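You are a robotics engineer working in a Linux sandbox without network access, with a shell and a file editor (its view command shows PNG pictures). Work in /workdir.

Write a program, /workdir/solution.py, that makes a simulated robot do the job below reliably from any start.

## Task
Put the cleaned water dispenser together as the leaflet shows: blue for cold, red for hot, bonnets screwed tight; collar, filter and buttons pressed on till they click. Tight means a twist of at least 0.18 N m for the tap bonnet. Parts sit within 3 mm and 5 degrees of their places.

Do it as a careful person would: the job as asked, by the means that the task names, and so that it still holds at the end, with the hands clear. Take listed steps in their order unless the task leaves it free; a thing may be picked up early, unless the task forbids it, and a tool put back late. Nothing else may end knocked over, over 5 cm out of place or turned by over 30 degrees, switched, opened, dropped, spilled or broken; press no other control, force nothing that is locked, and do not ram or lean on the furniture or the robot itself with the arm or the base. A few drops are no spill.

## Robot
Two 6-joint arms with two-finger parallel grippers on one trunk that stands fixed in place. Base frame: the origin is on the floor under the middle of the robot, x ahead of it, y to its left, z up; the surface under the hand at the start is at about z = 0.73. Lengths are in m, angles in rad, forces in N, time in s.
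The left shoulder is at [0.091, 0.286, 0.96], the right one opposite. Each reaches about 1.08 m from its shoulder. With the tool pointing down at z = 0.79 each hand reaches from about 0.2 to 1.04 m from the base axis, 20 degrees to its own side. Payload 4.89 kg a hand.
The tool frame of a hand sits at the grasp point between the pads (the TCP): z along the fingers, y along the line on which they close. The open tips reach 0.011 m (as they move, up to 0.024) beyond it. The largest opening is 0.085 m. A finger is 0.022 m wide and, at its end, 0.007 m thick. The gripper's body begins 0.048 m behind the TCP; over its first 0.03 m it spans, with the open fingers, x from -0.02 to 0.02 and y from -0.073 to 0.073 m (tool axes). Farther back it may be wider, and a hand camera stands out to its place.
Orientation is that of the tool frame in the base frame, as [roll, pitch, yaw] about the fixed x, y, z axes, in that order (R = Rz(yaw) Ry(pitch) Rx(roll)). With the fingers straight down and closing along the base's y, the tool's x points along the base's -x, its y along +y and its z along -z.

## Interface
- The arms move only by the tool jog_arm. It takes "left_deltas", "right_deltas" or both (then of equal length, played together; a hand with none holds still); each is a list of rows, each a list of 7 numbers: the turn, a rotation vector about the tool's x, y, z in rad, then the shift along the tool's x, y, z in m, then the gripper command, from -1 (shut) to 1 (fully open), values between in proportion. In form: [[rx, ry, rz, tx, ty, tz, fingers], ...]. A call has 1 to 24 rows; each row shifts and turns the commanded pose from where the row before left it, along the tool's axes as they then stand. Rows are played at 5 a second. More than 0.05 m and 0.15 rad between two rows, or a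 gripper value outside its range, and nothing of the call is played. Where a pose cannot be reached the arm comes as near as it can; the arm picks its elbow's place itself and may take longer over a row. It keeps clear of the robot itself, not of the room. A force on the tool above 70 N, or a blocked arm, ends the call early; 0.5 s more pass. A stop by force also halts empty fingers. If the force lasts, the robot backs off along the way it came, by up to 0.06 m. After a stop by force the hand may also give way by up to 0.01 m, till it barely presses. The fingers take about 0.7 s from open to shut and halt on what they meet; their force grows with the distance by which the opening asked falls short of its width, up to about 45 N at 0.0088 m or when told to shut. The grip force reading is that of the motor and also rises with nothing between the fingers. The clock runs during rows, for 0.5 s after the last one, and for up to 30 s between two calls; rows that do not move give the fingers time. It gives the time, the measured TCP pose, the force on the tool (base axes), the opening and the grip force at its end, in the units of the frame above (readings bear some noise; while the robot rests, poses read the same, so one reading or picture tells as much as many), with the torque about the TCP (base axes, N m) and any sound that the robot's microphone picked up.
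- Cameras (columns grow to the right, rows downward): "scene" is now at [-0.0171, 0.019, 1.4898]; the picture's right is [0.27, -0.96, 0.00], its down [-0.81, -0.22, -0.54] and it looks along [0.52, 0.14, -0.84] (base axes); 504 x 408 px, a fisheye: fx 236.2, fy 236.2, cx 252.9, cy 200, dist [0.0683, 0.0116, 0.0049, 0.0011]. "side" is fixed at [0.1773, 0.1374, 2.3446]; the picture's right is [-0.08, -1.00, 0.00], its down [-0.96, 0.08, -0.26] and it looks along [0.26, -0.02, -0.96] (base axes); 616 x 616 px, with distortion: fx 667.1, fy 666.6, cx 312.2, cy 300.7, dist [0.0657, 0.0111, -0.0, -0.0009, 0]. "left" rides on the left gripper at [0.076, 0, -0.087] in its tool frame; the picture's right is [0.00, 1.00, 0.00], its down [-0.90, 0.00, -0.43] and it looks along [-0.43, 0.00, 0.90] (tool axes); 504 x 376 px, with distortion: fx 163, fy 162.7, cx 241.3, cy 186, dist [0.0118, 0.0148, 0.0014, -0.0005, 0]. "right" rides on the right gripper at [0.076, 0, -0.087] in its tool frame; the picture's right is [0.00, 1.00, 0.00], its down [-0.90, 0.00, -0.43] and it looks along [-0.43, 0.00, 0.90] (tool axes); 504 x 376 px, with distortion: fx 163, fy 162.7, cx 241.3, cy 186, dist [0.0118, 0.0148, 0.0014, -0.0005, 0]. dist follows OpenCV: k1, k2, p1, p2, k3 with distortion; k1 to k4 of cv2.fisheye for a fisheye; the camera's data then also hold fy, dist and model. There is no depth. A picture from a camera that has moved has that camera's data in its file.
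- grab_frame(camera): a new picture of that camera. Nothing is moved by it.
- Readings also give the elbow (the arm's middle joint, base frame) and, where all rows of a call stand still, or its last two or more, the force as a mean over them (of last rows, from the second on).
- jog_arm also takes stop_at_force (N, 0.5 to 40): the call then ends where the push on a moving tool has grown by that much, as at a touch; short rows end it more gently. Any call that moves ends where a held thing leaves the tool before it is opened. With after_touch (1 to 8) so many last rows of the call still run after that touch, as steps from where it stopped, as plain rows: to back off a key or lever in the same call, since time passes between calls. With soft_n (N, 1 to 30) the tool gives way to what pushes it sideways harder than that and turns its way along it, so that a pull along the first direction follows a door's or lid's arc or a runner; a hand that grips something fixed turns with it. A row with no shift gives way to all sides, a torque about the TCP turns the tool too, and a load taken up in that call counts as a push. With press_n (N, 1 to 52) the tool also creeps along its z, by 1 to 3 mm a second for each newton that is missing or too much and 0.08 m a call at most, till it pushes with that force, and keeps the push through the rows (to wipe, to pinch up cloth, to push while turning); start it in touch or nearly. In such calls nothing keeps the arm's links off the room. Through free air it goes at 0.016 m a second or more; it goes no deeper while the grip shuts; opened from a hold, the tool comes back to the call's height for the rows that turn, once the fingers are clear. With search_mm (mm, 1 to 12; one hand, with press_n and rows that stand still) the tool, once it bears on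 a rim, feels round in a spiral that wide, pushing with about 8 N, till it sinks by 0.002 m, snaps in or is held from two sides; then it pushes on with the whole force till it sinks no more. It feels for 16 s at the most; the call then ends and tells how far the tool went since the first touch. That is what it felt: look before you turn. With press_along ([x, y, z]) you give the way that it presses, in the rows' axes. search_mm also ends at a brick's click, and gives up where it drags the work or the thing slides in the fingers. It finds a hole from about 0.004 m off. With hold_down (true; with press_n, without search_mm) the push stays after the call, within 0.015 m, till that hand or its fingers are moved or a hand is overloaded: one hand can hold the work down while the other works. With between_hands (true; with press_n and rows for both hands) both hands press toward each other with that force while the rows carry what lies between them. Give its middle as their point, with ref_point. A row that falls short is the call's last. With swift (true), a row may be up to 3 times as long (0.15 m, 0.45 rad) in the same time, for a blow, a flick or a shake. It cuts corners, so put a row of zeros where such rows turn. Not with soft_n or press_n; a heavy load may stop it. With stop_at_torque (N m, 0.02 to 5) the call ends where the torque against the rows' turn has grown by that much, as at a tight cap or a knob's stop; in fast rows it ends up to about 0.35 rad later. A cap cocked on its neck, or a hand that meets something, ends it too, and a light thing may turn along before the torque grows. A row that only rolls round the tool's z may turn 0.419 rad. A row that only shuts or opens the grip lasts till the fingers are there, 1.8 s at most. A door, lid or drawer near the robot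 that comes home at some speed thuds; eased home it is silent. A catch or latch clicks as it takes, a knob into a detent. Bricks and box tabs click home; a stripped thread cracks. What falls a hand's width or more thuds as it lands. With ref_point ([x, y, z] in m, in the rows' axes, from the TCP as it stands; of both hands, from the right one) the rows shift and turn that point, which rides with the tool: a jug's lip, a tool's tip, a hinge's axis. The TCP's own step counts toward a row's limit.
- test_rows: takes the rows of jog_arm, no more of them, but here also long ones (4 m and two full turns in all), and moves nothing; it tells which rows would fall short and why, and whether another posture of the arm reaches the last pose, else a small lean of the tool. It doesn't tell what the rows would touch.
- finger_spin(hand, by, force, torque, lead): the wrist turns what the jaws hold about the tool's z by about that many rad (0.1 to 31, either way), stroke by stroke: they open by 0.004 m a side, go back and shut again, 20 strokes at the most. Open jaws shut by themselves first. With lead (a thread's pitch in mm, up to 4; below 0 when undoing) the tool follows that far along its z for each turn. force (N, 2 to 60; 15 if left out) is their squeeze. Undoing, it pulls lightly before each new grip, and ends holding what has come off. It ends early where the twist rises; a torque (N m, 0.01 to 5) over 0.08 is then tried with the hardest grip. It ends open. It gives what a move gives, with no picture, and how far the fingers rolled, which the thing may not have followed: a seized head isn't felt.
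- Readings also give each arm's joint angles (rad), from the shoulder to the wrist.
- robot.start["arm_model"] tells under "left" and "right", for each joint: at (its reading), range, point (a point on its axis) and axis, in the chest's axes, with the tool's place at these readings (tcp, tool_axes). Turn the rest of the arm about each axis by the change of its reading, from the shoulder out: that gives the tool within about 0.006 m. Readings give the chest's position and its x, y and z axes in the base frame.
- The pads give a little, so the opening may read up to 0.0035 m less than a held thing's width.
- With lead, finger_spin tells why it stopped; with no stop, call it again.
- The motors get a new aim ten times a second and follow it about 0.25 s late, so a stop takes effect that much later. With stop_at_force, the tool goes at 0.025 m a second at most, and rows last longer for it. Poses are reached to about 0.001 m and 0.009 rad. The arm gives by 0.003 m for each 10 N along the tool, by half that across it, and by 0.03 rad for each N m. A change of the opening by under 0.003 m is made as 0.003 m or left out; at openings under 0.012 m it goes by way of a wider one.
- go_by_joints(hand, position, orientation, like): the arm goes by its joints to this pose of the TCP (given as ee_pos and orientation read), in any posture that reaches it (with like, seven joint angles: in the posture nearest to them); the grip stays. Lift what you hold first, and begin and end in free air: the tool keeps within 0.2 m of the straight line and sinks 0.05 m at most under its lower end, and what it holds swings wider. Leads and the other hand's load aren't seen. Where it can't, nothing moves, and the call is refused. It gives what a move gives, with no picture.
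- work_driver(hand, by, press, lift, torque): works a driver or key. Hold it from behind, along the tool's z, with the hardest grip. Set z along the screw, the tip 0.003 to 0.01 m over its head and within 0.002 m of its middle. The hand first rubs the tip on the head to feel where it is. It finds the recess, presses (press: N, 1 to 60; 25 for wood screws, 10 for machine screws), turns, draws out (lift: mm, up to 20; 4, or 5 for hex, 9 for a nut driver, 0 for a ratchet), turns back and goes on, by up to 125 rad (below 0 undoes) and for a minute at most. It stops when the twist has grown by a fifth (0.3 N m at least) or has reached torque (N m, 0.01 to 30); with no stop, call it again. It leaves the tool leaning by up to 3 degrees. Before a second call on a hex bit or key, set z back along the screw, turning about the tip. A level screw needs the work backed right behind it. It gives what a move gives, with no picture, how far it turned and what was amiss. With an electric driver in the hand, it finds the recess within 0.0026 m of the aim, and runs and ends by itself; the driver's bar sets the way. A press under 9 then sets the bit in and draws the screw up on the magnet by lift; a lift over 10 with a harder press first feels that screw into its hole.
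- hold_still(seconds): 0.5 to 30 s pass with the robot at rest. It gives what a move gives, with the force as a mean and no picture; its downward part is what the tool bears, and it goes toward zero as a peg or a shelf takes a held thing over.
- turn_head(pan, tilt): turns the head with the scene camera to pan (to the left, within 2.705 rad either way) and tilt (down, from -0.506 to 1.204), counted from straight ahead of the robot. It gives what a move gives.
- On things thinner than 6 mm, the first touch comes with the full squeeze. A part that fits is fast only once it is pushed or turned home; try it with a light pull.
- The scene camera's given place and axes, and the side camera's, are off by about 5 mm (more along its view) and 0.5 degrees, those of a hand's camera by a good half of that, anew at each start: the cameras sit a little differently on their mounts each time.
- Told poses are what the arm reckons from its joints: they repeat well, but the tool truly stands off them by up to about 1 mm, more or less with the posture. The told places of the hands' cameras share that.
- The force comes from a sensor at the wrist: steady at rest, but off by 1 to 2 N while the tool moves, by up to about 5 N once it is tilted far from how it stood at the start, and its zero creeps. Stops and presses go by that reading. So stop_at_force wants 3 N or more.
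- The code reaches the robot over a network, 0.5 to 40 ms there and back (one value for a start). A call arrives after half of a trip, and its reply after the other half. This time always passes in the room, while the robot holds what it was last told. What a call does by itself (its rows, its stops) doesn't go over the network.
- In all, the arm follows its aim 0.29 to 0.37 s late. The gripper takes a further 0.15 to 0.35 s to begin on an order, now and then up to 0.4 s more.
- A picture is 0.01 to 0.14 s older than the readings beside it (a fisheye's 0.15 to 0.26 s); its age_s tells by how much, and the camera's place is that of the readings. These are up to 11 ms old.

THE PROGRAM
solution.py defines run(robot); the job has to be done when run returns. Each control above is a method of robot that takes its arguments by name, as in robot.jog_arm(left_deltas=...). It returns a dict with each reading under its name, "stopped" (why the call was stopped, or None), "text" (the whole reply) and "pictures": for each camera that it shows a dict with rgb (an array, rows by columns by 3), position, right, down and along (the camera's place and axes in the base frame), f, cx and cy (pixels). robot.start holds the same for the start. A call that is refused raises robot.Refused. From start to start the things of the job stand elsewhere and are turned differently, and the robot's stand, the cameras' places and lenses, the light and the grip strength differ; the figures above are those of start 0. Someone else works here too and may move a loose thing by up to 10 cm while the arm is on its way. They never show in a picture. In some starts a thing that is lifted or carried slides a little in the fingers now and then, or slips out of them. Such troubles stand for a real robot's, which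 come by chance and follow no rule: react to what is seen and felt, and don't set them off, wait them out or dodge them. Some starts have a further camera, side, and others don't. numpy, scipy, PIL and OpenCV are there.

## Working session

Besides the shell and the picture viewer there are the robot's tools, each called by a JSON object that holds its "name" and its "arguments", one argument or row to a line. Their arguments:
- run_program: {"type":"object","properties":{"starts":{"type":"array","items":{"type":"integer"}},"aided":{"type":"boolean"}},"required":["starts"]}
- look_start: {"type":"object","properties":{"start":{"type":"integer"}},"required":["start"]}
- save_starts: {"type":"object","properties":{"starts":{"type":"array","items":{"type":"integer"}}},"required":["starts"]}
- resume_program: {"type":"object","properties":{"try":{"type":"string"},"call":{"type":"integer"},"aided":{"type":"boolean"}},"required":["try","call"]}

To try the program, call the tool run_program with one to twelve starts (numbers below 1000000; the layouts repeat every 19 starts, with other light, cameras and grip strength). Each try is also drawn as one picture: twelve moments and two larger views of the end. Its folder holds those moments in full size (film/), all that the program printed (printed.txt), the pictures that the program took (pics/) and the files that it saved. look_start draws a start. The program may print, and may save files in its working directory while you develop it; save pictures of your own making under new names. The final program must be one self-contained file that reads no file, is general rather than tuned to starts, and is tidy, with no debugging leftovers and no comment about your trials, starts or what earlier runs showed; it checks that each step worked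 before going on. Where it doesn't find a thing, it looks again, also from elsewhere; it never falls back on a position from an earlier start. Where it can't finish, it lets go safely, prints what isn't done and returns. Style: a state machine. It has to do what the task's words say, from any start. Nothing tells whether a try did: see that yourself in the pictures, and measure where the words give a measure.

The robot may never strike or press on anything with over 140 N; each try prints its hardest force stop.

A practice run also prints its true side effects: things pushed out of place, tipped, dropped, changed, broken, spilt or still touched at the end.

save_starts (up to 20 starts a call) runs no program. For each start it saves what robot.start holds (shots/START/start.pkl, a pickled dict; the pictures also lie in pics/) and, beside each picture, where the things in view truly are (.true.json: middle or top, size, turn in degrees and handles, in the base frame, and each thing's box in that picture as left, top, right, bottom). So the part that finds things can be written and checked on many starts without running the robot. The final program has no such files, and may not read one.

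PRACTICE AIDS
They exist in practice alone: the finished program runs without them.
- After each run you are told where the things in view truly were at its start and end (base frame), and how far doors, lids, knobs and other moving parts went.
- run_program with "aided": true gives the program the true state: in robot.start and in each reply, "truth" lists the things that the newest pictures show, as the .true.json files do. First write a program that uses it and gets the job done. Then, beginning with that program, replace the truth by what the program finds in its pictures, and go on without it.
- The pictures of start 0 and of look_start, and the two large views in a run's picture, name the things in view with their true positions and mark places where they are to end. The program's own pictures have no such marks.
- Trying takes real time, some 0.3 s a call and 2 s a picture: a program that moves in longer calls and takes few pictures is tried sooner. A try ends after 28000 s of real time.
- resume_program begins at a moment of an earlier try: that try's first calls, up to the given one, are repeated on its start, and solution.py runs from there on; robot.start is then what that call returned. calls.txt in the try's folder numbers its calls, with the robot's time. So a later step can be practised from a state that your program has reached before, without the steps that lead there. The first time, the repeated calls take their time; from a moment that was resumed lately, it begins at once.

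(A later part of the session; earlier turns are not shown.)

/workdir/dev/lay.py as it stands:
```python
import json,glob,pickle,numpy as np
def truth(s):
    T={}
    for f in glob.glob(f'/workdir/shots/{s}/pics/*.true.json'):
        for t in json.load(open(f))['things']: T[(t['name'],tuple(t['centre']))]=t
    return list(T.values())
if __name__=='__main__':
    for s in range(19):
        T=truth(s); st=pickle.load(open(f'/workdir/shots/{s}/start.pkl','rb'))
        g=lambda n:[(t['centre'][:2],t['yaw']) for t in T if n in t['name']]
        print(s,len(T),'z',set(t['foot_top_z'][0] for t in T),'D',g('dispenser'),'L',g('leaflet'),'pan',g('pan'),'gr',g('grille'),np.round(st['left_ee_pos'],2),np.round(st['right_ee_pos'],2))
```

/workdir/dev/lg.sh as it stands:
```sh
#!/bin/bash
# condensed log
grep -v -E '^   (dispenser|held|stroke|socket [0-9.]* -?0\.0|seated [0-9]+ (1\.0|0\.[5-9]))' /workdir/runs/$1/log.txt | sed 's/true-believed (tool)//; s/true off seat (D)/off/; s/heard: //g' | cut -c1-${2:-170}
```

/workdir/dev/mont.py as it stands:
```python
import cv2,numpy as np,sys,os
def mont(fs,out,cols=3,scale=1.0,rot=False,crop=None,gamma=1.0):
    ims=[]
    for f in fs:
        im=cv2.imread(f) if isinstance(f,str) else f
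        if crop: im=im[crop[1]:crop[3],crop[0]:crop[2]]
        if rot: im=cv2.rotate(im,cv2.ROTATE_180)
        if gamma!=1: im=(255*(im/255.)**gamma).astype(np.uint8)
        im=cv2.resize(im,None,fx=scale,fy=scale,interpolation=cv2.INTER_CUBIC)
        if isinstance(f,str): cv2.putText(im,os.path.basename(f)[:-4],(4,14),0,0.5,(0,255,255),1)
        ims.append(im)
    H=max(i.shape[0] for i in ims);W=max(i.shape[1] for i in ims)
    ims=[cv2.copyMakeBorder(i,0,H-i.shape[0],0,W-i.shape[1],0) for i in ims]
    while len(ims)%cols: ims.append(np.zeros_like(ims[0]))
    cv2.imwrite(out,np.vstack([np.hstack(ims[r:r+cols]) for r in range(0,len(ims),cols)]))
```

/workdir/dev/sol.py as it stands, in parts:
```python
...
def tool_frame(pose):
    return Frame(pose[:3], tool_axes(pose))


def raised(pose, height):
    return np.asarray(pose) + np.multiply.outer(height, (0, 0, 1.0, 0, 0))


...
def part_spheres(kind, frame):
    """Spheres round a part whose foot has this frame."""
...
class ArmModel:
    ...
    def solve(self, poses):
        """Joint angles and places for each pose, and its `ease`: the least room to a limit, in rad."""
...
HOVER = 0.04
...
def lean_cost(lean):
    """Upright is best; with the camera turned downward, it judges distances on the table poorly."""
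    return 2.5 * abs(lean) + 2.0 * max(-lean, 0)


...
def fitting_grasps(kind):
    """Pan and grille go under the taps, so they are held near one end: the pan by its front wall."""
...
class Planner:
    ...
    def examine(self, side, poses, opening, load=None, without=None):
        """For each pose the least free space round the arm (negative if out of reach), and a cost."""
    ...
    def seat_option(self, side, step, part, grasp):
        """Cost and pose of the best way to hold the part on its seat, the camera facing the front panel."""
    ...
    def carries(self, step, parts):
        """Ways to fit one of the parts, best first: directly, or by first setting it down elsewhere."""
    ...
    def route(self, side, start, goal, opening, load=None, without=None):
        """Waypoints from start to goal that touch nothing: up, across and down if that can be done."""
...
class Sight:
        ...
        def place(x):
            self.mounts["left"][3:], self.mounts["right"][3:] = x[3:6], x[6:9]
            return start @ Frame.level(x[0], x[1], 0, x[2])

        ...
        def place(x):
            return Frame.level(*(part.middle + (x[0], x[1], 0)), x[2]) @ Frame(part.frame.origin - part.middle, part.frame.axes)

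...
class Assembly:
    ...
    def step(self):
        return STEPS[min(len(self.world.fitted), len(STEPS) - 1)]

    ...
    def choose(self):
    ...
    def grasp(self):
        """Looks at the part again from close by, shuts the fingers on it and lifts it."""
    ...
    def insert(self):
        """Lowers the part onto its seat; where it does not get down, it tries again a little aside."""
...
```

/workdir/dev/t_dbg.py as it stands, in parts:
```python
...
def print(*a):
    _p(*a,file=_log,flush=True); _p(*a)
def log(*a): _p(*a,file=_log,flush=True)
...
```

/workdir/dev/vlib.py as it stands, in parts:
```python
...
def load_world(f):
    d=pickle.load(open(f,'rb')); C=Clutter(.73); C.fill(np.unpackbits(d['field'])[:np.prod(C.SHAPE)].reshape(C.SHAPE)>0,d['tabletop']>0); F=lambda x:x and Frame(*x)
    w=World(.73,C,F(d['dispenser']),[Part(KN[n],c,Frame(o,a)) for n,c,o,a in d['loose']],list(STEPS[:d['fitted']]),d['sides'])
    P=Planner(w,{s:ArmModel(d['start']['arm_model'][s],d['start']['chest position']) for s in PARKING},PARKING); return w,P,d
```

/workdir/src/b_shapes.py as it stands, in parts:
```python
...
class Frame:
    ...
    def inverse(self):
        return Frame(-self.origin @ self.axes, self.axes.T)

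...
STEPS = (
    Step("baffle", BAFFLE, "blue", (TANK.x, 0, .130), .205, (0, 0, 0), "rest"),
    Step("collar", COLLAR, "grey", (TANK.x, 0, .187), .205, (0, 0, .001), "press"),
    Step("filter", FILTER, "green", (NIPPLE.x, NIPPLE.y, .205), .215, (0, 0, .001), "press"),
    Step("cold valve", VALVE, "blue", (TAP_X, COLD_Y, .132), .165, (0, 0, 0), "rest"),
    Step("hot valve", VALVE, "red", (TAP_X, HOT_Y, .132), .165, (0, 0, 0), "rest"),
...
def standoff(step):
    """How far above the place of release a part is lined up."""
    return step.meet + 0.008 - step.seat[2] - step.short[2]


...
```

{"name": "run_program", "arguments": {
  "starts": [114,118,122,123,127,134,135,136,140,143,147,148],
  "aided": true
}}

```text
start 114: the program ran to its end; ended at 2667 s after 1328 calls; force stops 0; side effects: none; picture: runs/025_start114/film.png
truly, at the start (base frame, m): tank baffle middle [0.589, 0.503, 0.756], turned -92.0 degrees; tap valve middle [0.462, -0.051, 0.759], turned -124.0 degrees; tap spring middle [0.688, 0.382, 0.742], turned 71.0 degrees; tap valve middle [0.48, 0.249, 0.759], turned 142.0 degrees; tap spring middle [0.615, 0.375, 0.742], turned 70.0 degrees; drip pan middle [0.427, 0.364, 0.742], turned -94.0 degrees; drip grille middle [0.54, -0.372, 0.741], turned 39.0 degrees; bottle collar middle [0.637, -0.22, 0.758], turned -178.0 degrees; air filter middle [0.676, -0.083, 0.743], turned -122.0 degrees; tap bonnet middle [0.784, -0.002, 0.74], turned 23.0 degrees; tap button middle [0.673, 0.274, 0.738], turned 87.0 degrees; tap bonnet middle [0.561, -0.059, 0.74], turned -161.0 degrees; tap button middle [0.47, -0.174, 0.738], turned -146.0 degrees; desk water dispenser middle [0.57, 0.1, 0.837], turned -90.0 degrees
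truly, at the end (base frame, m): tank baffle middle [0.617, 0.099, 0.886], turned -97.0 degrees; tap valve middle [0.47, 0.134, 0.891], turned -119.0 degrees; tap spring middle [0.469, 0.134, 0.888], turned 69.0 degrees; tap valve middle [0.47, 0.064, 0.891], turned 144.0 degrees; tap spring middle [0.469, 0.065, 0.888], turned 74.0 degrees; drip pan middle [0.471, 0.098, 0.746], turned 90.0 degrees; drip grille middle [0.47, 0.098, 0.76], turned 90.0 degrees; bottle collar middle [0.617, 0.1, 0.945], turned -177.0 degrees; air filter middle [0.545, 0.028, 0.948], turned -151.0 degrees; tap bonnet middle [0.47, 0.134, 0.895], turned 0.0 degrees; tap button middle [0.47, 0.134, 0.919], turned 123.0 degrees; tap bonnet middle [0.47, 0.064, 0.895], turned 157.0 degrees; tap button middle [0.47, 0.064, 0.919], turned -145.0 degrees
hot button: it slipped out of the fingers
drip pan: it is not seen on its seat
drip pan: it is not seen on its seat
drip pan: it is not seen on its seat
drip pan: it is not seen on its seat
drip pan: it is not seen on its seat
drip pan: it is not seen on its seat
grille: it slipped out of the fingers
The dispenser is put together.

start 118: the program ran to its end; ended at 1745 s after 906 calls; force stops 0; side effects: none; picture: runs/025_start118/film.png
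truly, at the start (base frame, m): tank baffle middle [0.774, -0.162, 0.756], turned 42.0 degrees; tap valve middle [0.889, 0.439, 0.759], turned 113.0 degrees; tap spring middle [0.637, 0.004, 0.742], turned 97.0 degrees; tap valve middle [0.912, -0.16, 0.759], turned -158.0 degrees; tap spring middle [0.995, -0.044, 0.742], turned -156.0 degrees; drip pan middle [0.833, -0.332, 0.742], turned -175.0 degrees; drip grille middle [0.922, 0.292, 0.741], turned 88.0 degrees; bottle collar middle [0.663, 0.491, 0.758], turned -9.0 degrees; air filter middle [1.008, 0.142, 0.743], turned 34.0 degrees; tap bonnet middle [0.71, 0.241, 0.74], turned -129.0 degrees; tap button middle [0.948, -0.028, 0.738], turned -170.0 degrees; tap bonnet middle [0.745, 0.31, 0.74], turned -27.0 degrees; tap button middle [0.543, 0.285, 0.738], turned -26.0 degrees; leaflet middle [0.484, -0.243, 0.863], turned 85.0 degrees; pack of surface wipes middle [0.45, 0.58, 0.756], turned 98.0 degrees; desk water dispenser middle [0.83, 0.1, 0.837], turned 90.0 degrees
truly, at the end (base frame, m): tank baffle middle [0.785, 0.102, 0.886], turned -149.0 degrees; tap valve middle [0.933, 0.069, 0.891], turned 38.0 degrees; tap valve middle [0.932, 0.139, 0.891], turned 175.0 degrees; tap spring middle [0.931, 0.14, 0.888], turned 82.0 degrees; drip pan middle [0.932, 0.105, 0.746], turned 91.0 degrees; drip grille middle [0.931, 0.103, 0.76], turned 91.0 degrees; bottle collar middle [0.785, 0.103, 0.945], turned -162.0 degrees; air filter middle [0.856, 0.175, 0.948], turned 51.0 degrees; tap bonnet middle [0.932, 0.139, 0.895], turned -78.0 degrees; tap button middle [0.933, 0.069, 0.919], turned -160.0 degrees; tap bonnet middle [0.932, 0.069, 0.895], turned 38.0 degrees; tap button middle [0.932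, 0.139, 0.919], turned 105.0 degrees; leaflet middle [0.485, -0.244, 0.863], turned 85.0 degrees
cold bonnet: the bonnet jams before it is down
The dispenser is put together.

start 122: the program ran to its end; ended at 2310 s after 1270 calls; force stops 0; side effects: none; picture: runs/025_start122/film.png
truly, at the start (base frame, m): tank baffle middle [0.635, 0.306, 0.756], turned -86.0 degrees; tap valve middle [0.586, -0.057, 0.759], turned 42.0 degrees; tap valve middle [0.545, 0.361, 0.759], turned 152.0 degrees; tap spring middle [0.497, 0.271, 0.742], turned 110.0 degrees; drip pan middle [0.442, 0.49, 0.742], turned -106.0 degrees; drip grille middle [0.418, -0.148, 0.741], turned -97.0 degrees; bottle collar middle [0.75, -0.183, 0.758], turned -91.0 degrees; air filter middle [0.561, -0.263, 0.743], turned 21.0 degrees; tap bonnet middle [0.593, -0.11, 0.74], turned 174.0 degrees; tap button middle [0.446, 0.281, 0.738], turned -171.0 degrees; tap bonnet middle [0.496, -0.197, 0.74], turned -40.0 degrees; tap button middle [0.417, -0.299, 0.738], turned 22.0 degrees; desk water dispenser middle [0.57, 0.1, 0.837], turned -90.0 degrees
truly, at the end (base frame, m): tank baffle middle [0.616, 0.1, 0.886], turned -107.0 degrees; tap valve middle [0.47, 0.135, 0.891], turned -14.0 degrees; tap valve middle [0.47, 0.066, 0.891], turned 163.0 degrees; tap spring middle [0.469, 0.135, 0.888], turned 133.0 degrees; drip pan middle [0.442, 0.49, 0.742], turned -106.0 degrees; drip grille middle [0.418, -0.148, 0.741], turned -97.0 degrees; bottle collar middle [0.617, 0.1, 0.945], turned -100.0 degrees; air filter middle [0.545, 0.028, 0.948], turned 9.0 degrees; tap bonnet middle [0.593, -0.11, 0.74], turned 174.0 degrees; tap button middle [0.446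, 0.281, 0.738], turned -171.0 degrees; tap bonnet middle [0.496, -0.197, 0.74], turned -40.0 degrees; tap button middle [0.417, -0.299, 0.738], turned 22.0 degrees
baffle: no way to take the part
baffle: no way to take the part
baffle: no way to take the part
filter: it slipped out of the fingers
filter: it slipped out of the fingers
cold spring: it slipped out of the fingers
hot spring: the part is not in sight
hot spring: the part is not in sight
hot spring: the part is not in sight
hot spring: no way to take the part
hot spring: the part is not in sight
hot spring: the part is not in sight
hot spring: the part is not in sight
hot spring: the part is not in sight
hot spring: the part is not in sight
Not done: hot spring, cold bonnet, hot bonnet, cold button, hot button, drip pan, grille

start 123: the program ran to its end; ended at 2234 s after 1047 calls; force stops 0; side effects: none; picture: runs/025_start123/film.png
truly, at the start (base frame, m): tank baffle middle [0.612, 0.352, 0.756], turned -122.0 degrees; tap valve middle [0.55, -0.278, 0.759], turned -152.0 degrees; tap spring middle [0.482, 0.49, 0.742], turned 16.0 degrees; tap valve middle [0.412, 0.52, 0.759], turned -43.0 degrees; tap spring middle [0.634, 0.244, 0.742], turned -126.0 degrees; drip pan middle [0.413, 0.329, 0.742], turned -80.0 degrees; drip grille middle [0.418, -0.162, 0.741], turned -90.0 degrees; bottle collar middle [0.673, -0.214, 0.758], turned -172.0 degrees; air filter middle [0.693, -0.08, 0.743], turned -175.0 degrees; tap bonnet middle [0.589, -0.072, 0.74], turned -175.0 degrees; tap button middle [0.511, 0.262, 0.738], turned -79.0 degrees; tap bonnet middle [0.479, -0.09, 0.74], turned 9.0 degrees; tap button middle [0.485, -0.18, 0.738], turned 176.0 degrees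; leaflet middle [0.832, 0.481, 0.863], turned -94.0 degrees; desk water dispenser middle [0.57, 0.1, 0.837], turned -90.0 degrees
truly, at the end (base frame, m): tank baffle middle [0.616, 0.099, 0.886], turned -123.0 degrees; tap valve middle [0.468, 0.137, 0.891], turned -157.0 degrees; tap spring middle [0.469, 0.137, 0.888], turned 5.0 degrees; tap valve middle [0.468, 0.067, 0.891], turned 84.0 degrees; tap spring middle [0.468, 0.067, 0.888], turned -46.0 degrees; drip pan middle [0.469, 0.101, 0.746], turned 89.0 degrees; drip grille middle [0.468, 0.101, 0.76], turned 89.0 degrees; bottle collar middle [0.615, 0.1, 0.945], turned -166.0 degrees; air filter middle [0.542, 0.029, 0.948], turned 147.0 degrees; tap bonnet middle [0.468, 0.066, 0.895], turned 148.0 degrees; tap button middle [0.468, 0.137, 0.919], turned -53.0 degrees; tap bonnet middle [0.469, 0.136, 0.895], turned 30.0 degrees; tap button middle [0.468, 0.067, 0.919], turned 173.0 degrees
hot valve: it slipped out of the fingers
drip pan: it is not seen on its seat
drip pan: it is not seen on its seat
The dispenser is put together.

start 127: the program ran to its end; ended at 1269 s after 718 calls; force stops 0; side effects: none; picture: runs/025_start127/film.png
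truly, at the start (base frame, m): tank baffle middle [0.81, -0.297, 0.756], turned -29.0 degrees; tap valve middle [0.719, 0.245, 0.759], turned -164.0 degrees; tap spring middle [0.925, -0.299, 0.742], turned 134.0 degrees; tap valve middle [0.581, 0.006, 0.759], turned 135.0 degrees; tap spring middle [0.713, -0.294, 0.742], turned -79.0 degrees; drip pan middle [0.807, -0.155, 0.742], turned 157.0 degrees; drip grille middle [0.845, 0.388, 0.741], turned 97.0 degrees; bottle collar middle [0.623, 0.368, 0.758], turned 57.0 degrees; air filter middle [0.602, 0.134, 0.743], turned -136.0 degrees; tap bonnet middle [0.92, 0.253, 0.74], turned -110.0 degrees; tap button middle [0.921, -0.221, 0.738], turned 129.0 degrees; tap bonnet middle [0.965, 0.086, 0.74], turned 57.0 degrees; tap button middle [0.797, 0.267, 0.738], turned 159.0 degrees; leaflet middle [0.488, -0.239, 0.863], turned 89.0 degrees; pack of surface wipes middle [0.4, 0.53, 0.756], turned 98.0 degrees; desk water dispenser middle [0.78, 0.05, 0.837], turned 90.0 degrees
truly, at the end (base frame, m): tank baffle middle [0.733, 0.049, 0.886], turned 134.0 degrees; tap valve middle [0.88, 0.015, 0.891], turned -23.0 degrees; tap spring middle [0.881, 0.085, 0.888], turned -15.0 degrees; tap valve middle [0.88, 0.085, 0.891], turned -144.0 degrees; tap spring middle [0.88, 0.014, 0.888], turned 102.0 degrees; drip pan middle [0.807, -0.155, 0.742], turned 157.0 degrees; drip grille middle [0.845, 0.388, 0.741], turned 97.0 degrees; bottle collar middle [0.733, 0.05, 0.945], turned -96.0 degrees; air filter middle [0.805, 0.122, 0.948], turned 86.0 degrees; tap bonnet middle [0.88, 0.015, 0.895], turned -106.0 degrees; tap button middle [0.921, -0.221, 0.738], turned 129.0 degrees; tap bonnet middle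 [0.702, 0.3, 0.74], turned -45.0 degrees; tap button middle [0.797, 0.267, 0.738], turned 159.0 degrees; leaflet middle [0.488, -0.239, 0.863], turned 89.0 degrees
Not done: hot bonnet, cold button, hot button, drip pan, grille

start 134: the program ran to its end; ended at 1966 s after 980 calls; force stops 0; side effects: none; picture: runs/025_start134/film.png
truly, at the start (base frame, m): tank baffle middle [0.64, 0.402, 0.756], turned -85.0 degrees; tap valve middle [0.716, -0.095, 0.759], turned -179.0 degrees; tap spring middle [0.456, 0.172, 0.742], turned 43.0 degrees; tap valve middle [0.695, 0.291, 0.759], turned 50.0 degrees; tap spring middle [0.503, 0.309, 0.742], turned -146.0 degrees; drip pan middle [0.441, 0.432, 0.742], turned 77.0 degrees; drip grille middle [0.518, -0.363, 0.741], turned 90.0 degrees; bottle collar middle [0.725, -0.255, 0.758], turned -42.0 degrees; air filter middle [0.395, -0.225, 0.743], turned -59.0 degrees; tap bonnet middle [0.587, -0.225, 0.74], turned 149.0 degrees; tap button middle [0.39, 0.201, 0.738], turned -162.0 degrees; tap bonnet middle [0.448, -0.117, 0.74], turned -106.0 degrees; tap button middle [0.698, 0.205, 0.738], turned 22.0 degrees; leaflet middle [0.844, 0.389, 0.863], turned -85.0 degrees; desk water dispenser middle [0.57, 0.05, 0.837], turned -90.0 degrees
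truly, at the end (base frame, m): tank baffle middle [0.627, 0.049, 0.889], turned -79.0 degrees; tap valve middle [0.468, 0.085, 0.891], turned 58.0 degrees; tap spring middle [0.469, 0.014, 0.888], turned 11.0 degrees; tap valve middle [0.468, 0.015, 0.891], turned 162.0 degrees; tap spring middle [0.468, 0.085, 0.888], turned -112.0 degrees; drip pan middle [0.469, 0.051, 0.746], turned -91.0 degrees; drip grille middle [0.469, 0.051, 0.76], turned 89.0 degrees; bottle collar middle [0.615, 0.049, 0.945], turned -40.0 degrees; air filter middle [0.543, -0.022, 0.948], turned -57.0 degrees; tap bonnet middle [0.469, 0.085, 0.895], turned 155.0 degrees; tap button middle [0.468, 0.085, 0.919], turned -166.0 degrees; tap bonnet middle [0.468, 0.015, 0.895], turned -91.0 degrees; tap button middle [0.468, 0.015, 0.919], turned -110.0 degrees
baffle: dropped on purpose
cold valve: dropped on purpose
hot valve: it slipped out of the fingers
cold spring: dropped on purpose
The dispenser is put together.

start 135: the program ran to its end; ended at 1992 s after 898 calls; force stops 0; side effects: none; picture: runs/025_start135/film.png
truly, at the start (base frame, m): tank baffle middle [0.51, 0.276, 0.756], turned 11.0 degrees; tap valve middle [0.599, -0.203, 0.759], turned -41.0 degrees; tap spring middle [0.285, 0.007, 0.742], turned 79.0 degrees; tap valve middle [0.445, 0.158, 0.759], turned -127.0 degrees; tap spring middle [0.337, 0.126, 0.742], turned 90.0 degrees; drip pan middle [0.361, 0.379, 0.742], turned -180.0 degrees; drip grille middle [0.366, -0.252, 0.741], turned -97.0 degrees; bottle collar middle [0.502, -0.328, 0.758], turned -99.0 degrees; air filter middle [0.268, -0.149, 0.743], turned -13.0 degrees; tap bonnet middle [0.452, -0.154,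 0.74], turned 24.0 degrees; tap button middle [0.382, 0.167, 0.738], turned 48.0 degrees; tap bonnet middle [0.354, -0.365, 0.74], turned 23.0 degrees; tap button middle [0.345, -0.134, 0.738], turned 169.0 degrees; desk water dispenser middle [0.47, 0.0, 0.837], turned -90.0 degrees; leaflet middle [0.805, 0.269, 0.863], turned -85.0 degrees; pack of surface wipes middle [0.85, -0.48, 0.756], turned -82.0 degrees
truly, at the end (base frame, m): tank baffle middle [0.517, -0.001, 0.886], turned 9.0 degrees; tap valve middle [0.37, 0.035, 0.891], turned -12.0 degrees; tap spring middle [0.369, 0.034, 0.888], turned 3.0 degrees; tap valve middle [0.369, -0.036, 0.891], turned -160.0 degrees; tap spring middle [0.369, -0.036, 0.888], turned 99.0 degrees; drip pan middle [0.37, -0.001, 0.746], turned 90.0 degrees; drip grille middle [0.37, -0.003, 0.76], turned 90.0 degrees; bottle collar middle [0.516, 0.0, 0.945], turned -101.0 degrees; air filter middle [0.445, -0.073, 0.948], turned -95.0 degrees; tap bonnet middle [0.369, 0.034, 0.895], turned -75.0 degrees; tap button middle [0.37, 0.035, 0.919], turned -55.0 degrees; tap bonnet middle [0.37, -0.036, 0.895], turned -32.0 degrees; tap button middle [0.369, -0.036, 0.919], turned -156.0 degrees
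The dispenser is put together.

start 136: the program ran to its end; ended at 1343 s after 767 calls; force stops 0; side effects: none; picture: runs/025_start136/film.png
truly, at the start (base frame, m): tank baffle middle [0.709, -0.302, 0.756], turned 6.0 degrees; tap valve middle [0.704, -0.2, 0.759], turned -69.0 degrees; tap spring middle [0.888, -0.293, 0.742], turned 136.0 degrees; tap valve middle [0.647, -0.194, 0.759], turned 77.0 degrees; tap spring middle [0.946, -0.217, 0.742], turned -4.0 degrees; drip pan middle [0.841, -0.471, 0.742], turned 109.0 degrees; drip grille middle [0.887, 0.299, 0.741], turned -16.0 degrees; bottle collar middle [0.706, 0.318, 0.758], turned 168.0 degrees; air filter middle [0.643, 0.184, 0.743], turned -125.0 degrees; tap bonnet middle [0.905, 0.158, 0.74], turned -35.0 degrees; tap button middle [0.843, -0.237, 0.738], turned -111.0 degrees; tap bonnet middle [0.806, 0.116, 0.74], turned -97.0 degrees; tap button middle [0.86, 0.081, 0.738], turned 117.0 degrees; desk water dispenser middle [0.78, -0.05, 0.837], turned 90.0 degrees; leaflet middle [0.472, -0.341, 0.863], turned 102.0 degrees; pack of surface wipes middle [0.4, 0.43, 0.756], turned 98.0 degrees
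truly, at the end (base frame, m): tank baffle middle [0.733, -0.05, 0.886], turned 173.0 degrees; tap valve middle [0.879, -0.085, 0.891], turned 146.0 degrees; tap spring middle [0.879, -0.087, 0.888], turned 4.0 degrees; tap valve middle [0.88, -0.016, 0.891], turned -90.0 degrees; tap spring middle [0.881, -0.017, 0.888], turned -45.0 degrees; drip pan middle [0.841, -0.471, 0.742], turned 109.0 degrees; drip grille middle [0.887, 0.299, 0.741], turned -16.0 degrees; bottle collar middle [0.733, -0.05, 0.945], turned 5.0 degrees; air filter middle [0.805, 0.022, 0.948], turned 46.0 degrees; tap bonnet middle [0.551, 0.101, 0.74], turned -112.0 degrees; tap button middle [0.843, -0.237, 0.738], turned -111.0 degrees; tap bonnet middle [0.806, 0.116, 0.74], turned -97.0 degrees; tap button middle [0.86, 0.081, 0.738], turned 117.0 degrees; leaflet middle [0.472, -0.341, 0.863], turned 102.0 degrees
collar: dropped on purpose
filter: dropped on purpose
cold bonnet: it slipped out of the fingers
Not done: cold bonnet, hot bonnet, cold button, hot button, drip pan, grille

start 140: the program ran to its end; ended at 2352 s after 1255 calls; force stops 0; side effects: none; picture: runs/025_start140/film.png
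truly, at the start (base frame, m): tank baffle middle [0.66, 0.293, 0.756], turned 148.0 degrees; tap valve middle [0.426, 0.194, 0.759], turned 152.0 degrees; tap spring middle [0.576, 0.153, 0.742], turned -45.0 degrees; tap valve middle [0.53, 0.404, 0.759], turned 135.0 degrees; tap spring middle [0.441, 0.141, 0.742], turned -76.0 degrees; drip pan middle [0.506, 0.188, 0.742], turned -90.0 degrees; drip grille middle [0.433, -0.216, 0.741], turned 77.0 degrees; bottle collar middle [0.584, -0.24, 0.758], turned -155.0 degrees; tap bonnet middle [0.385, -0.021, 0.74], turned -36.0 degrees; tap button middle [0.394, 0.101, 0.738], turned -153.0 degrees; tap bonnet middle [0.452, -0.419, 0.74], turned -38.0 degrees; tap button middle [0.661, 0.171, 0.738], turned -141.0 degrees; desk water dispenser middle [0.57, 0.0, 0.837], turned -90.0 degrees; leaflet middle [0.91, 0.306, 0.863], turned -96.0 degrees
truly, at the end (base frame, m): tank baffle middle [0.617, 0.0, 0.886], turned 139.0 degrees; tap valve middle [0.47, 0.035, 0.891], turned 156.0 degrees; tap spring middle [0.469, -0.035, 0.888], turned 155.0 degrees; tap valve middle [0.47, -0.034, 0.891], turned 155.0 degrees; tap spring middle [0.47, 0.036, 0.888], turned -72.0 degrees; drip pan middle [0.471, 0.0, 0.746], turned 90.0 degrees; drip grille middle [0.47, 0.001, 0.76], turned -90.0 degrees; bottle collar middle [0.617, 0.0, 0.945], turned -157.0 degrees; air filter middle [0.545, -0.072, 0.948], turned 75.0 degrees; tap bonnet middle [0.47, 0.035, 0.895], turned -59.0 degrees; tap button middle [0.47, 0.035, 0.919], turned -54.0 degrees; tap bonnet middle [0.47, -0.035, 0.895], turned -38.0 degrees; tap button middle [0.47, -0.034, 0.919], turned -105.0 degrees
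hot valve: dropped on purpose
hot spring: dropped on purpose
cold button: dropped on purpose
drip pan: it does not find the rail
drip pan: it slipped out of the fingers
grille: dropped on purpose
grille: it slipped out of the fingers
The dispenser is put together.

start 143: the program ran to its end; ended at 2266 s after 1130 calls; force stops 0; side effects: none; picture: runs/025_start143/film.png
truly, at the start (base frame, m): tank baffle middle [0.594, 0.197, 0.756], turned -67.0 degrees; tap valve middle [0.805, -0.177, 0.759], turned -30.0 degrees; tap spring middle [0.319, 0.311, 0.742], turned 68.0 degrees; tap valve middle [0.545, 0.104, 0.759], turned 106.0 degrees; tap spring middle [0.735, 0.052, 0.742], turned 155.0 degrees; drip pan middle [0.444, 0.165, 0.742], turned 128.0 degrees; drip grille middle [0.408, -0.258, 0.741], turned 95.0 degrees; bottle collar middle [0.619, -0.439, 0.758], turned 19.0 degrees; air filter middle [0.639, -0.207, 0.743], turned -34.0 degrees; tap bonnet middle [0.605, -0.282, 0.74], turned 2.0 degrees; tap button middle [0.398, 0.344, 0.738], turned -149.0 degrees; tap bonnet middle [0.456, -0.407, 0.74], turned -52.0 degrees; tap button middle [0.327, -0.131, 0.738], turned 21.0 degrees; desk water dispenser middle [0.52, -0.05, 0.837], turned -90.0 degrees; leaflet middle [0.838, 0.338, 0.863], turned -81.0 degrees
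truly, at the end (base frame, m): tank baffle middle [0.567, -0.051, 0.886], turned -67.0 degrees; tap valve middle [0.418, -0.015, 0.891], turned -28.0 degrees; tap spring middle [0.419, -0.085, 0.888], turned 116.0 degrees; tap valve middle [0.419, -0.086, 0.891], turned -149.0 degrees; tap spring middle [0.417, -0.016, 0.888], turned 176.0 degrees; drip pan middle [0.42, -0.051, 0.746], turned 90.0 degrees; drip grille middle [0.42, -0.052, 0.76], turned -90.0 degrees; bottle collar middle [0.566, -0.05, 0.945], turned 16.0 degrees; air filter middle [0.494, -0.122, 0.948], turned -88.0 degrees; tap bonnet middle [0.419, -0.085, 0.895], turned 15.0 degrees; tap button middle [0.418, -0.015, 0.919], turned -146.0 degrees; tap bonnet middle [0.419, -0.015, 0.895], turned -32.0 degrees; tap button middle [0.419, -0.086, 0.919], turned 124.0 degrees
hot spring: the part is no longer where it was
cold bonnet: dropped on purpose
hot bonnet: it stops 31 mm too high
hot button: dropped on purpose
drip pan: dropped on purpose
The dispenser is put together.

start 147: the program ran to its end; ended at 2382 s after 1275 calls; force stops 0; side effects: none; picture: runs/025_start147/film.png
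truly, at the start (base frame, m): tank baffle middle [0.767, 0.301, 0.756], turned 164.0 degrees; tap valve middle [0.546, 0.076, 0.759], turned -28.0 degrees; tap spring middle [0.857, 0.268, 0.742], turned 135.0 degrees; tap valve middle [0.551, -0.182, 0.759], turned -17.0 degrees; tap spring middle [0.708, 0.185, 0.742], turned -13.0 degrees; drip pan middle [0.579, 0.225, 0.742], turned 105.0 degrees; drip grille middle [0.653, -0.297, 0.741], turned 118.0 degrees; bottle collar middle [0.912, -0.392, 0.758], turned 6.0 degrees; air filter middle [0.798, -0.143, 0.743], turned 88.0 degrees; tap bonnet middle [0.907, -0.135, 0.74], turned 66.0 degrees; tap button middle [0.769, 0.402, 0.738], turned 0.0 degrees; tap bonnet middle [0.671, -0.182, 0.74], turned 144.0 degrees; tap button middle [0.533, -0.022, 0.738], turned 104.0 degrees; desk water dispenser middle [0.72, 0.0, 0.837], turned -90.0 degrees
truly, at the end (base frame, m): tank baffle middle [0.767, 0.0, 0.886], turned -14.0 degrees; tap valve middle [0.62, 0.036, 0.891], turned -47.0 degrees; tap spring middle [0.619, 0.035, 0.888], turned 151.0 degrees; tap valve middle [0.62, -0.034, 0.891], turned -18.0 degrees; tap spring middle [0.619, -0.035, 0.888], turned -150.0 degrees; drip pan middle [0.62, 0.001, 0.746], turned -90.0 degrees; drip grille middle [0.62, 0.001, 0.76], turned 90.0 degrees; bottle collar middle [0.766, 0.0, 0.945], turned 1.0 degrees; air filter middle [0.694, -0.072, 0.948], turned 49.0 degrees; tap bonnet middle [0.619, -0.035, 0.895], turned 56.0 degrees; tap button middle [0.62, 0.036, 0.919], turned -1.0 degrees; tap bonnet middle [0.619, 0.035, 0.895], turned 149.0 degrees; tap button middle [0.62, -0.034, 0.919], turned 70.0 degrees
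baffle: the part is no longer where it was
baffle: dropped on purpose
filter: dropped on purpose
cold spring: dropped on purpose
hot spring: dropped on purpose
hot spring: the fingers are 0.0 mm apart
drip pan: it does not go down between the rails
drip pan: it slipped out of the fingers
The dispenser is put together.

start 148: the program ran to its end; ended at 2047 s after 1113 calls; force stops 0; side effects: wd bonnet1 on the floor; picture: runs/025_start148/film.png
truly, at the start (base frame, m): tank baffle middle [0.686, 0.397, 0.756], turned 117.0 degrees; tap valve middle [0.503, -0.234, 0.759], turned 54.0 degrees; tap spring middle [0.613, 0.21, 0.742], turned 92.0 degrees; tap valve middle [0.668, 0.25, 0.759], turned 58.0 degrees; tap spring middle [0.546, 0.157, 0.742], turned -61.0 degrees; drip pan middle [0.477, 0.324, 0.742], turned 110.0 degrees; drip grille middle [0.446, -0.341, 0.741], turned 91.0 degrees; bottle collar middle [0.792, -0.202, 0.758], turned -97.0 degrees; air filter middle [0.443, -0.13, 0.743], turned 154.0 degrees; tap bonnet middle [0.594, -0.317, 0.74], turned -4.0 degrees; tap button middle [0.738, 0.13, 0.738], turned 105.0 degrees; tap bonnet middle [0.446, -0.183, 0.74], turned 75.0 degrees; tap button middle [0.68, -0.345, 0.738], turned 13.0 degrees; desk water dispenser middle [0.62, 0.0, 0.837], turned -90.0 degrees
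truly, at the end (base frame, m): 
collar: dropped on purpose
cold valve: dropped on purpose
hot valve: dropped on purpose
hot bonnet: dropped on purpose
hot bonnet: the part is no longer where it was
hot bonnet: the part is not in sight
hot bonnet: the part is no longer where it was
hot bonnet: the fingers are 0.0 mm apart
hot bonnet: the part is no longer where it was
hot bonnet: the fingers are 0.0 mm apart
hot bonnet: the fingers are 23.6 mm apart
hot bonnet: the fingers are 0.0 mm apart
Not done: hot bonnet, cold button, hot button, drip pan, grille
```

```bash
cd /workdir; cat > dev/keep.sh <<'E'
#!/bin/bash
# keep.sh RUN : copies the logs, drops the tool's duplicate pictures
cd /workdir; for d in runs/$1_*; do cp $d/log.txt logs/$(basename $d).txt; rm -rf $d/pics; done; du -sh runs; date
E
chmod +x dev/keep.sh; dev/keep.sh 025
```

```text
352M	runs
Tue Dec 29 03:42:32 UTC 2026
```

```bash
cd /workdir; dev/lg.sh 025_start127 170 | tail -42; echo ======; dev/lg.sh 025_start136 170 | tail -22
```

```text
   follow [-1.2 -0.   0. ] 26 0.92 err [ 1.3 -0.  -0. ] 
   follow [0.1 0.2 0. ] 33 0.88 err [ 1.2  0.1 -0. ] 
hot bonnet t 945 cpu 37 left cost 0.5 lean 0 0 SPOT bonnet [70. 30.] tilt 0 -> [70. 30.] tilt 0 w 36
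   follow [-0.3  0.1  0. ] 26 0.96 err [ 1.   0.2 -0. ] 
   follow [-0.1  0.1  0. ] 33 0.88 err [1.1 0.3 0. ] 
hot bonnet t 967 cpu 39 left cost 0.5 lean 0 0 SPOT bonnet [70.1 30. ] tilt 0 -> [70. 30.] tilt 0 w 36
   follow [0.  0.1 0. ] 26 1.0 err [1.5 0.  0. ] 
   follow [0.  0.4 0. ] 33 0.91 err [ 1.4  0.4 -0. ] 
hot bonnet t 994 cpu 41 left cost 0.5 lean 0 0 SPOT bonnet [70. 30.] tilt 0 -> [70. 30.] tilt 0 w 36
   follow [0.3 0.  0. ] 26 0.96 err [ 1.4 -0.2 -0. ] 
   follow [-0.2  0.   0. ] 33 0.88 err [ 1.6 -0.2 -0. ] 
hot bonnet t 1018 cpu 43 left cost 0.5 lean 0 0 SPOT bonnet [70.  29.9] tilt 0 -> [70. 30.] tilt 0 w 36
   follow [0.1 0.1 0. ] 26 0.96 err [ 1.4 -0.5  0. ] 
   follow [-0.2  0.1  0. ] 33 0.91 err [ 1.6 -0.4  0. ] 
hot bonnet t 1041 cpu 45 left cost 0.5 lean 0 0 SPOT bonnet [70. 30.] tilt 0 -> [70. 30.] tilt 0 w 36
   follow [0.2 0.  0. ] 26 1.0 err [ 1.7  0.3 -0. ] 
   follow [-0.   0.3  0. ] 33 0.88 err [1.7 0.6 0. ] 
hot bonnet t 1068 cpu 47 left cost 0.5 lean 0 0 SPOT bonnet [70.1 30. ] tilt 0 -> [70. 30.] tilt 0 w 36
   follow [-0.3  0.1  0. ] 26 1.0 err [ 1.2 -0.2  0. ] 
   follow [0.2 0.5 0. ] 33 0.91 err [ 1.   0.2 -0. ] 
hot bonnet t 1094 cpu 49 left cost 0.5 lean 0 0 SPOT bonnet [70.1 30.1] tilt 0 -> [70. 30.] tilt 0 w 36
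   follow [-0.4 -0.3  0. ] 25 0.96 err [ 1.  -0.7 -0. ] 
   follow [-0.4  0.2  0. ] 33 0.88 err [ 1.4 -0.4 -0. ] 
hot bonnet t 1120 cpu 51 left cost 0.5 lean 0 0 SPOT bonnet [70. 30.] tilt 0 -> [70. 30.] tilt 0 w 36
   follow [ 0.6 -0.1  0. ] 26 1.0 err [ 1.6 -0.3  0. ] 
   follow [-0.   0.2  0. ] 33 0.88 err [ 1.6 -0.1  0. ] 
hot bonnet t 1148 cpu 53 left cost 0.5 lean 0 0 SPOT bonnet [70. 30.] tilt 0 -> [70. 30.] tilt 0 w 36
   follow [ 0.4 -0.1  0. ] 26 1.0 err [ 0.7 -0.3  0. ] 
   follow [-0.3  0.2  0. ] 33 0.88 err [ 1.  -0.1 -0. ] 
hot bonnet t 1175 cpu 55 left cost 0.5 lean 0 0 SPOT bonnet [70. 30.] tilt 0 -> [70. 30.] tilt 0 w 36
   follow [-0.3  0.1  0. ] 26 1.0 err [ 0.9 -0.2  0. ] 
   follow [0.4 0.2 0. ] 33 0.88 err [0.5 0.  0. ] 
hot bonnet t 1202 cpu 57 left cost 0.5 lean 0 0 SPOT bonnet [70.1 30. ] tilt 0 -> [70. 30.] tilt 0 w 36
   follow [-0.1 -0.2  0. ] 26 0.96 err [ 1.5 -0.  -0. ] 
   follow [0.2 0.5 0. ] 32 0.88 err [ 1.3  0.5 -0. ] 
hot bonnet t 1223 cpu 58 left cost 0.5 lean 0 0 SPOT bonnet [70.  30.1] tilt 0 -> [70. 30.] tilt 0 w 36
   follow [ 0.1 -0.2  0. ] 26 0.96 err [ 0.8 -0.7 -0. ] 
   follow [-0.5  0.4  0. ] 33 0.88 err [ 1.3 -0.3 -0. ] 
hot bonnet t 1243 cpu 60 left cost 0.5 lean 0 0 SPOT bonnet [70. 30.] tilt 0 -> [70. 30.] tilt 0 w 36
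   follow [1.  0.2 0. ] 26 1.0 err [ 0.9 -0.2  0. ] 
   follow [-0.3 -0.1  0. ] 33 0.88 err [ 1.1 -0.3  0. ] 
Not done: hot bonnet, cold button, hot button, drip pan, grille
======
cold bonnet t 1166 cpu 77 left cost 0.5 lean 0 0 SPOT bonnet [55. 10.] tilt 0 -> [55. 10.] tilt 0 w 36
   follow [-0.2  0.1  0. ] 28 0.96 err [ 1.1 -0.3 -0. ] 
   follow [-0.1  0.2  0. ] 35 0.89 err [ 1.2 -0.1  0. ] 
cold bonnet t 1196 cpu 80 left cost 0.5 lean 0 0 SPOT bonnet [55. 10.] tilt 0 -> [55. 10.] tilt 0 w 36
   follow [ 0.2 -0.1  0. ] 28 1.0 err [ 1.2 -0.8 -0. ] 
   follow [0.2 0.2 0. ] 35 0.89 err [ 1.1 -0.6 -0. ] 
cold bonnet t 1217 cpu 82 left cost 0.5 lean 0 0 SPOT bonnet [55. 10.] tilt 0 -> [55. 10.] tilt 0 w 36
   follow [-0.4  0.2  0. ] 28 0.96 err [ 1.1 -0.4  0. ] 
   follow [0.  0.1 0. ] 35 0.89 err [ 1.1 -0.3  0. ] 
cold bonnet t 1238 cpu 84 left cost 0.5 lean 0 0 SPOT bonnet [55. 10.] tilt 0 -> [55. 10.] tilt 0 w 36
   follow [ 0.4 -0.2  0. ] 28 1.0 err [ 0.4 -0.8  0. ] 
   follow [-0.4  0.2  0. ] 35 0.89 err [ 0.8 -0.6  0. ] 
cold bonnet t 1265 cpu 86 left cost 0.5 lean 0 0 SPOT bonnet [55. 10.] tilt 0 -> [55. 10.] tilt 0 w 36
   follow [0.1 0.2 0. ] 28 1.0 err [ 0.6 -0.8  0. ] 
   follow [-0.   0.1  0. ] 35 0.91 err [ 0.6 -0.7  0. ] 
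cold bonnet t 1295 cpu 88 left cost 0.5 lean 0 0 SPOT bonnet [55. 10.] tilt 0 -> [55. 10.] tilt 0 w 36
   follow [-0.1  0.1  0. ] 28 1.0 err [ 1.1 -0.7 -0. ] 
   follow [0.4 0.2 0. ] 35 0.89 err [ 0.7 -0.6 -0. ] 
cold bonnet t 1315 cpu 90 left cost 0.5 lean 0 0 SPOT bonnet [55. 10.] tilt 0 -> [55. 10.] tilt 0 w 36
   follow [-0.1  0.3  0. ] 28 1.0 err [ 0.9 -0.8 -0. ] 
   follow [0.  0.2 0. ] 35 0.91 err [ 0.9 -0.6 -0. ] 
Not done: cold bonnet, hot bonnet, cold button, hot button, drip pan, grille
```

```bash
cd /workdir; head -40 logs/025_start134.txt | cut -c1-200; echo =====; grep -A32 '^drip pan t' logs/025_start114.txt | head -60 | cut -c1-170
```

```text
INJ [] ['cold valve', 'cold spring', 'baffle']
   calibrated 0.85
   calibrated 0.84
SEARCHED t 110 views 18 parts 13 D err [-0.5 -0.3  0. ] ['pan 0.88', 'col 0.88', 'gri 0.85', 'fil 0.80', 'but 0.77', 'but 0.77', 'baf 0.72', 'bon 0.72', 'bon 0.70', 'val 0.61', 'val 0.57', 'spr 0.50',
baffle t 136 cpu 20 left cost 0.7 lean 0 0 
   follow [-1.4  1.3  0. ] 76 1.0 err [1.3 0.  0. ] 
   follow [-0.   0.5  0. ] 80 1.0 err [ 1.4  0.6 -0. ] 
   held true-believed (tool) [-1.4 -0.3  0. ] tilt 0 true off seat (D) 
INJ drop baffle from 0.061
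baffle: dropped on purpose
   in carry call 40 pic 21 at t 153 D [ -21.5 -352.5  116.9] w 0.0 []
   dispenser [ 0.  -0.1  0. ] -0.0 2206 0.88
SEARCHED t 220 views 12 parts 13 D err [-0.5 -0.4  0. ] ['pan 0.89', 'col 0.87', 'but 0.87', 'gri 0.87', 'bon 0.80', 'fil 0.77', 'bon 0.75', 'but 0.74', 'baf 0.65', 'val 0.56', 'val 0.54', 'spr 0.50',
baffle t 245 cpu 31 left cost 1.8 lean -10 -10 
   follow [-3.   1.4  0. ] 82 0.99 err [ 0.8  0.5 -0.1] 
   follow [-0.5  0.1  0. ] 83 1.0 err [ 1.3  0.5 -0.2] 
   held true-believed (tool) [-1.3 -0.1  0.2] tilt 0 true off seat (D) 
   dispenser [-0.   0.5  0. ] 0.04 198 0.94
   aligned true-believed (tool) [-1.4 -0.2  0.8] tilt 0 true off seat (D) [-2.  0.]
   down 46.1 [0.  0.4 0. ]
   search stopped in row 5 (left hand): it sank and bears again, or is held from two sides; the commanded pose is now the measured one
   down -0.6 [0.  0.7 3.4]
   DONE [-11.   0.   3.] tilt 39 []
   seated 43 1.0
collar t 306 cpu 32 right cost 0.1 lean 0 0 
   follow [-0.6 -0.   0. ] 91 1.0 err [0.8 0.2 0. ] 
   follow [-0.4  0.   0. ] 99 1.0 err [ 1.1  0.2 -0. ] 
   held true-believed (tool) [-1.1 -0.2 -0. ] tilt 0 true off seat (D) 
   dispenser [ 0.8 -0.2  0. ] -0.07 238 0.98
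   aligned true-believed (tool) [-1.9 -0.  -0.2] tilt 0 true off seat (D) [-2.  0.]
   down 5.1 [-1.2  0.2  0.2]
   search stopped in row 5 (right hand): it sank and bears again, or is held from two sides; the commanded pose is now the measured one
   down 1.0 [0.6 0.8 1.8]
   snap at 15
   DONE [-0.  0. -0.] tilt 0 ['heard: snap']
   seated 20 1.0
filter t 371 cpu 34 left cost 0.3 lean 0 0 
   follow [-0.7 -0.7  0. ] 31 1.0 err [ 0.2 -0.7  0. ] 
   socket 0.88 0.02
   follow [-0.6  0.2  0. ] 39 1.0 err [ 0.8 -0.5 -0. ] 
=====
drip pan t 1126 cpu 43 left cost 0.6 lean -40 -40 
   follow [0.1 0.8 0. ] 67 0.99 err [ 1.1  1.5 -0.9] 
   follow [2.4 2.4 0. ] 48 0.56 err [ 3.   3.8 -2.5] 
   held true-believed (tool) [-2.8 -0.2  2.3] tilt 0 true off seat (D) 
   aligned true-believed (tool) [-2.4  0.6  3. ] tilt 1 true off seat (D) [-0. -4.]
   dipped [153.7  68.2  19.5] [ 2.3  2.8 -0.3]
   rail [153.3  80.8  19.4] [ 2.4  3.9 -0.6]
   down 0.5 [153.3  80.5  11. ] [1.3 3.  1.1]
   slid [144.6   5.8   4.2] [ 0.8  2.9 -0.5]
   DONE [-1.  2.  0.] tilt 0 []
   dispenser [-0. -0.  0.] -0.0 46 0.09
   seated [ 2.4 -0.4  0. ] 121 0.98
   dispenser [0. 0. 0.] 0.0 46 0.02
   seated [2.9 0.1 0. ] 120 0.98
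   nudged (0, 1, 0) 0.0015 left False [ 30. -35.]
   nudged (0, -1, 0) 0.0015 right False [-70. -35.]
   nudged (1, 0, 0) 0.005 left True [ 40. -45.]
   DONE [-1.  1.  0.] tilt 0 []
   dispenser [-0. -0.  0.] -0.0 47 0.06
   seated [ 2.6 -0.8  0. ] 121 0.98
   dispenser [0. 0. 0.] 0.0 46 0.07
   seated [2.7 0.1 0. ] 121 0.98
   nudged (0, 1, 0) 0.004 left True [ 40. -35.]
   nudged (0, -1, 0) 0.004 right True [-70. -35.]
   nudged (1, 0, 0) 0.0075 left True [ 40. -45.]
   DONE [-1.  2.  0.] tilt 0 []
   dispenser [-0. -0.  0.] -0.0 46 0.07
   seated [ 2.9 -0.5  0. ] 121 0.98
   dispenser [0. 0. 0.] 0.01 46 0.09
   seated [3.  0.4 0. ] 120 0.98
   nudged (0, 1, 0) 0.006 left True [ 40. -35.]
   nudged (0, -1, 0) 0.006 right True [-70. -35.]
   nudged (1, 0, 0) 0.0095 left True [ 40. -45.]
```

```bash
cd /workdir; ls runs/025_start127/*.pk runs/025_start136/*.pk; grep -n 'bonnet t' logs/025_start127.txt | head -5;  grep -n 'bonnet t' logs/025_start136.txt | head -5; grep -c 'no route' logs/025_start127.txt logs/025_start136.txt
cat > /tmp/t2.py <<'E'
import sys; sys.path.insert(0,'/workdir/dev')
from vlib import *
for r in ('025_start127','025_start136'):
    f=sorted(glob.glob(f'/workdir/runs/{r}/world_*choose.pk'))[-1]
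    w,P,d=load_world(f); step=STEPS[len(w.fitted)]; parts=[p for p in w.loose if p.kind is step.kind]
    print(r,step.label,[p.middle for p in parts],w.dispenser.origin)
    fits=sorted(((c+lean_cost(g.lean),s,g,p) for s in P.arms for g in fitting_grasps(step.kind) for c,p in [P.seat_option(s,step,parts[0],g)] if c<1e3),key=lambda f:f[0])
    for c,s,g,p in fits: print('  fit',round(c,2),s,np.degrees(p[3:]))
    for c,p in itertools.islice(P.carries(step,parts),6):
        hover=raised(c.pick,HOVER); load=part_spheres(p.kind,tool_frame(c.pick).inverse()@p.frame); dest=raised(c.place,.02+(0 if c.spot else standoff(step)))
        print('  ',round(c.cost,2),c.side,c.spot and c.spot.origin,np.degrees(c.place[3:]),'route',bool(P.route(c.side,hover,dest,c.grasp.width,load,p)),'ease',P.arms[c.side].solve(np.array([c.place,dest]))['ease'],P.examine(c.side,[dest],c.grasp.width,load,p)[0])
E
python /tmp/t2.py
```

```text
runs/025_start127/world_018_search.pk
runs/025_start127/world_083_choose.pk
runs/025_start127/world_092_choose.pk
runs/025_start136/world_018_search.pk
runs/025_start136/world_028_recover.pk
runs/025_start136/world_040_search.pk
runs/025_start136/world_050_recover.pk
runs/025_start136/world_062_search.pk
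runs/025_start136/world_103_recover.pk
runs/025_start136/world_115_search.pk
runs/025_start136/world_122_choose.pk
83:cold bonnet t 616 cpu 29 left cost 4.0 lean -10 -10 
113:hot bonnet t 856 cpu 32 left cost 2.4 lean 40 40 SPOT bonnet [96.6  8.5] tilt 0 -> [65. 30.] tilt 0 w 36
118:hot bonnet t 896 cpu 34 left cost 0.5 lean 0 0 SPOT bonnet [65.1 30. ] tilt 0 -> [70. 30.] tilt 0 w 36
123:hot bonnet t 917 cpu 36 left cost 0.5 lean 0 0 SPOT bonnet [70.1 30. ] tilt 0 -> [70. 30.] tilt 0 w 36
128:hot bonnet t 945 cpu 37 left cost 0.5 lean 0 0 SPOT bonnet [70. 30.] tilt 0 -> [70. 30.] tilt 0 w 36
106:cold bonnet t 842 cpu 48 left cost 0.5 lean 0 0 SPOT bonnet [90.5 15.5] tilt 0 -> [55. 10.] tilt 0 w 36
111:cold bonnet t 877 cpu 50 left cost 0.5 lean 0 0 SPOT bonnet [55.   9.8] tilt 0 -> [55. 10.] tilt 0 w 36
120:cold bonnet t 982 cpu 56 left cost 0.5 lean 0 0 SPOT bonnet [59.4 15.7] tilt 0 -> [55. 10.] tilt 0 w 36
123:cold bonnet t 997 cpu 66 left cost 4.1 lean 45 -45 SPOT bonnet [59.5 15.8] tilt 180 -> [59.5 14.1] tilt 90 w 36
128:cold bonnet t 1038 cpu 68 left cost 2.8 lean 45 -45 SPOT bonnet [60.  15.1] tilt 90 -> [55. 15.] tilt 0 w 36
logs/025_start127.txt:0
logs/025_start136.txt:0
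025_start127 hot bonnet [array([0.7 , 0.3 , 0.74])] [0.74 0.05 0.73]
  fit 2.71 left [59.97  0.  ]
  fit 3.44 left [ 29.97 -10.  ]
  fit 3.76 left [-140.03   10.  ]
  fit 5.19 left [-150.03   20.  ]
  fit 5.49 left [ 29.97 -20.  ]
  fit 6.14 right [ 29.97 -20.  ]
  fit 6.98 right [189.97  20.  ]
   2.86 left None [59.97  0.  ] route False ease [ 0.2 -0.2] [-1.]
   0.46 left [0.7  0.3  0.73] [0. 0.] route True ease [0.7 0.7] [0.02]
   0.46 left [0.65 0.3  0.73] [0. 0.] route True ease [0.7 0.7] [0.02]
   0.48 left [0.9  0.25 0.73] [0. 0.] route True ease [0.63 0.62] [0.02]
   0.48 left [0.6  0.25 0.73] [0. 0.] route True ease [0.63 0.63] [0.02]
   0.44 left [0.9  0.25 0.73] [0. 0.] route True ease [0.63 0.62] [0.02]
025_start136 cold bonnet [array([0.55, 0.15, 0.74]), array([0.81, 0.11, 0.74])] [ 0.73 -0.05  0.73]
  fit 2.45 right [59.87  0.  ]
  fit 3.23 right [ 39.87 -10.  ]
  fit 3.85 right [179.87  10.  ]
  fit 4.56 right [ 29.87 -20.  ]
  fit 5.18 right [179.87  20.  ]
  fit 6.62 left [ -0.13 -20.  ]
  fit 7.13 left [-170.13   30.  ]
   2.62 right None [59.87  0.  ] route False ease [ 0.23 -0.07] [-1.]
   0.48 left [0.55 0.1  0.73] [0. 0.] route True ease [0.69 0.69] [0.02]
   0.48 right [0.55 0.1  0.73] [0. 0.] route True ease [0.67 0.67] [0.02]
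   0.49 left [0.5  0.05 0.73] [0. 0.] route True ease [0.65 0.66] [0.02]
   0.49 right [0.5  0.05 0.73] [0. 0.] route True ease [0.69 0.69] [0.02]
   0.46 left [0.55 0.1  0.73] [0. 0.] route True ease [0.69 0.69] [0.02]
```

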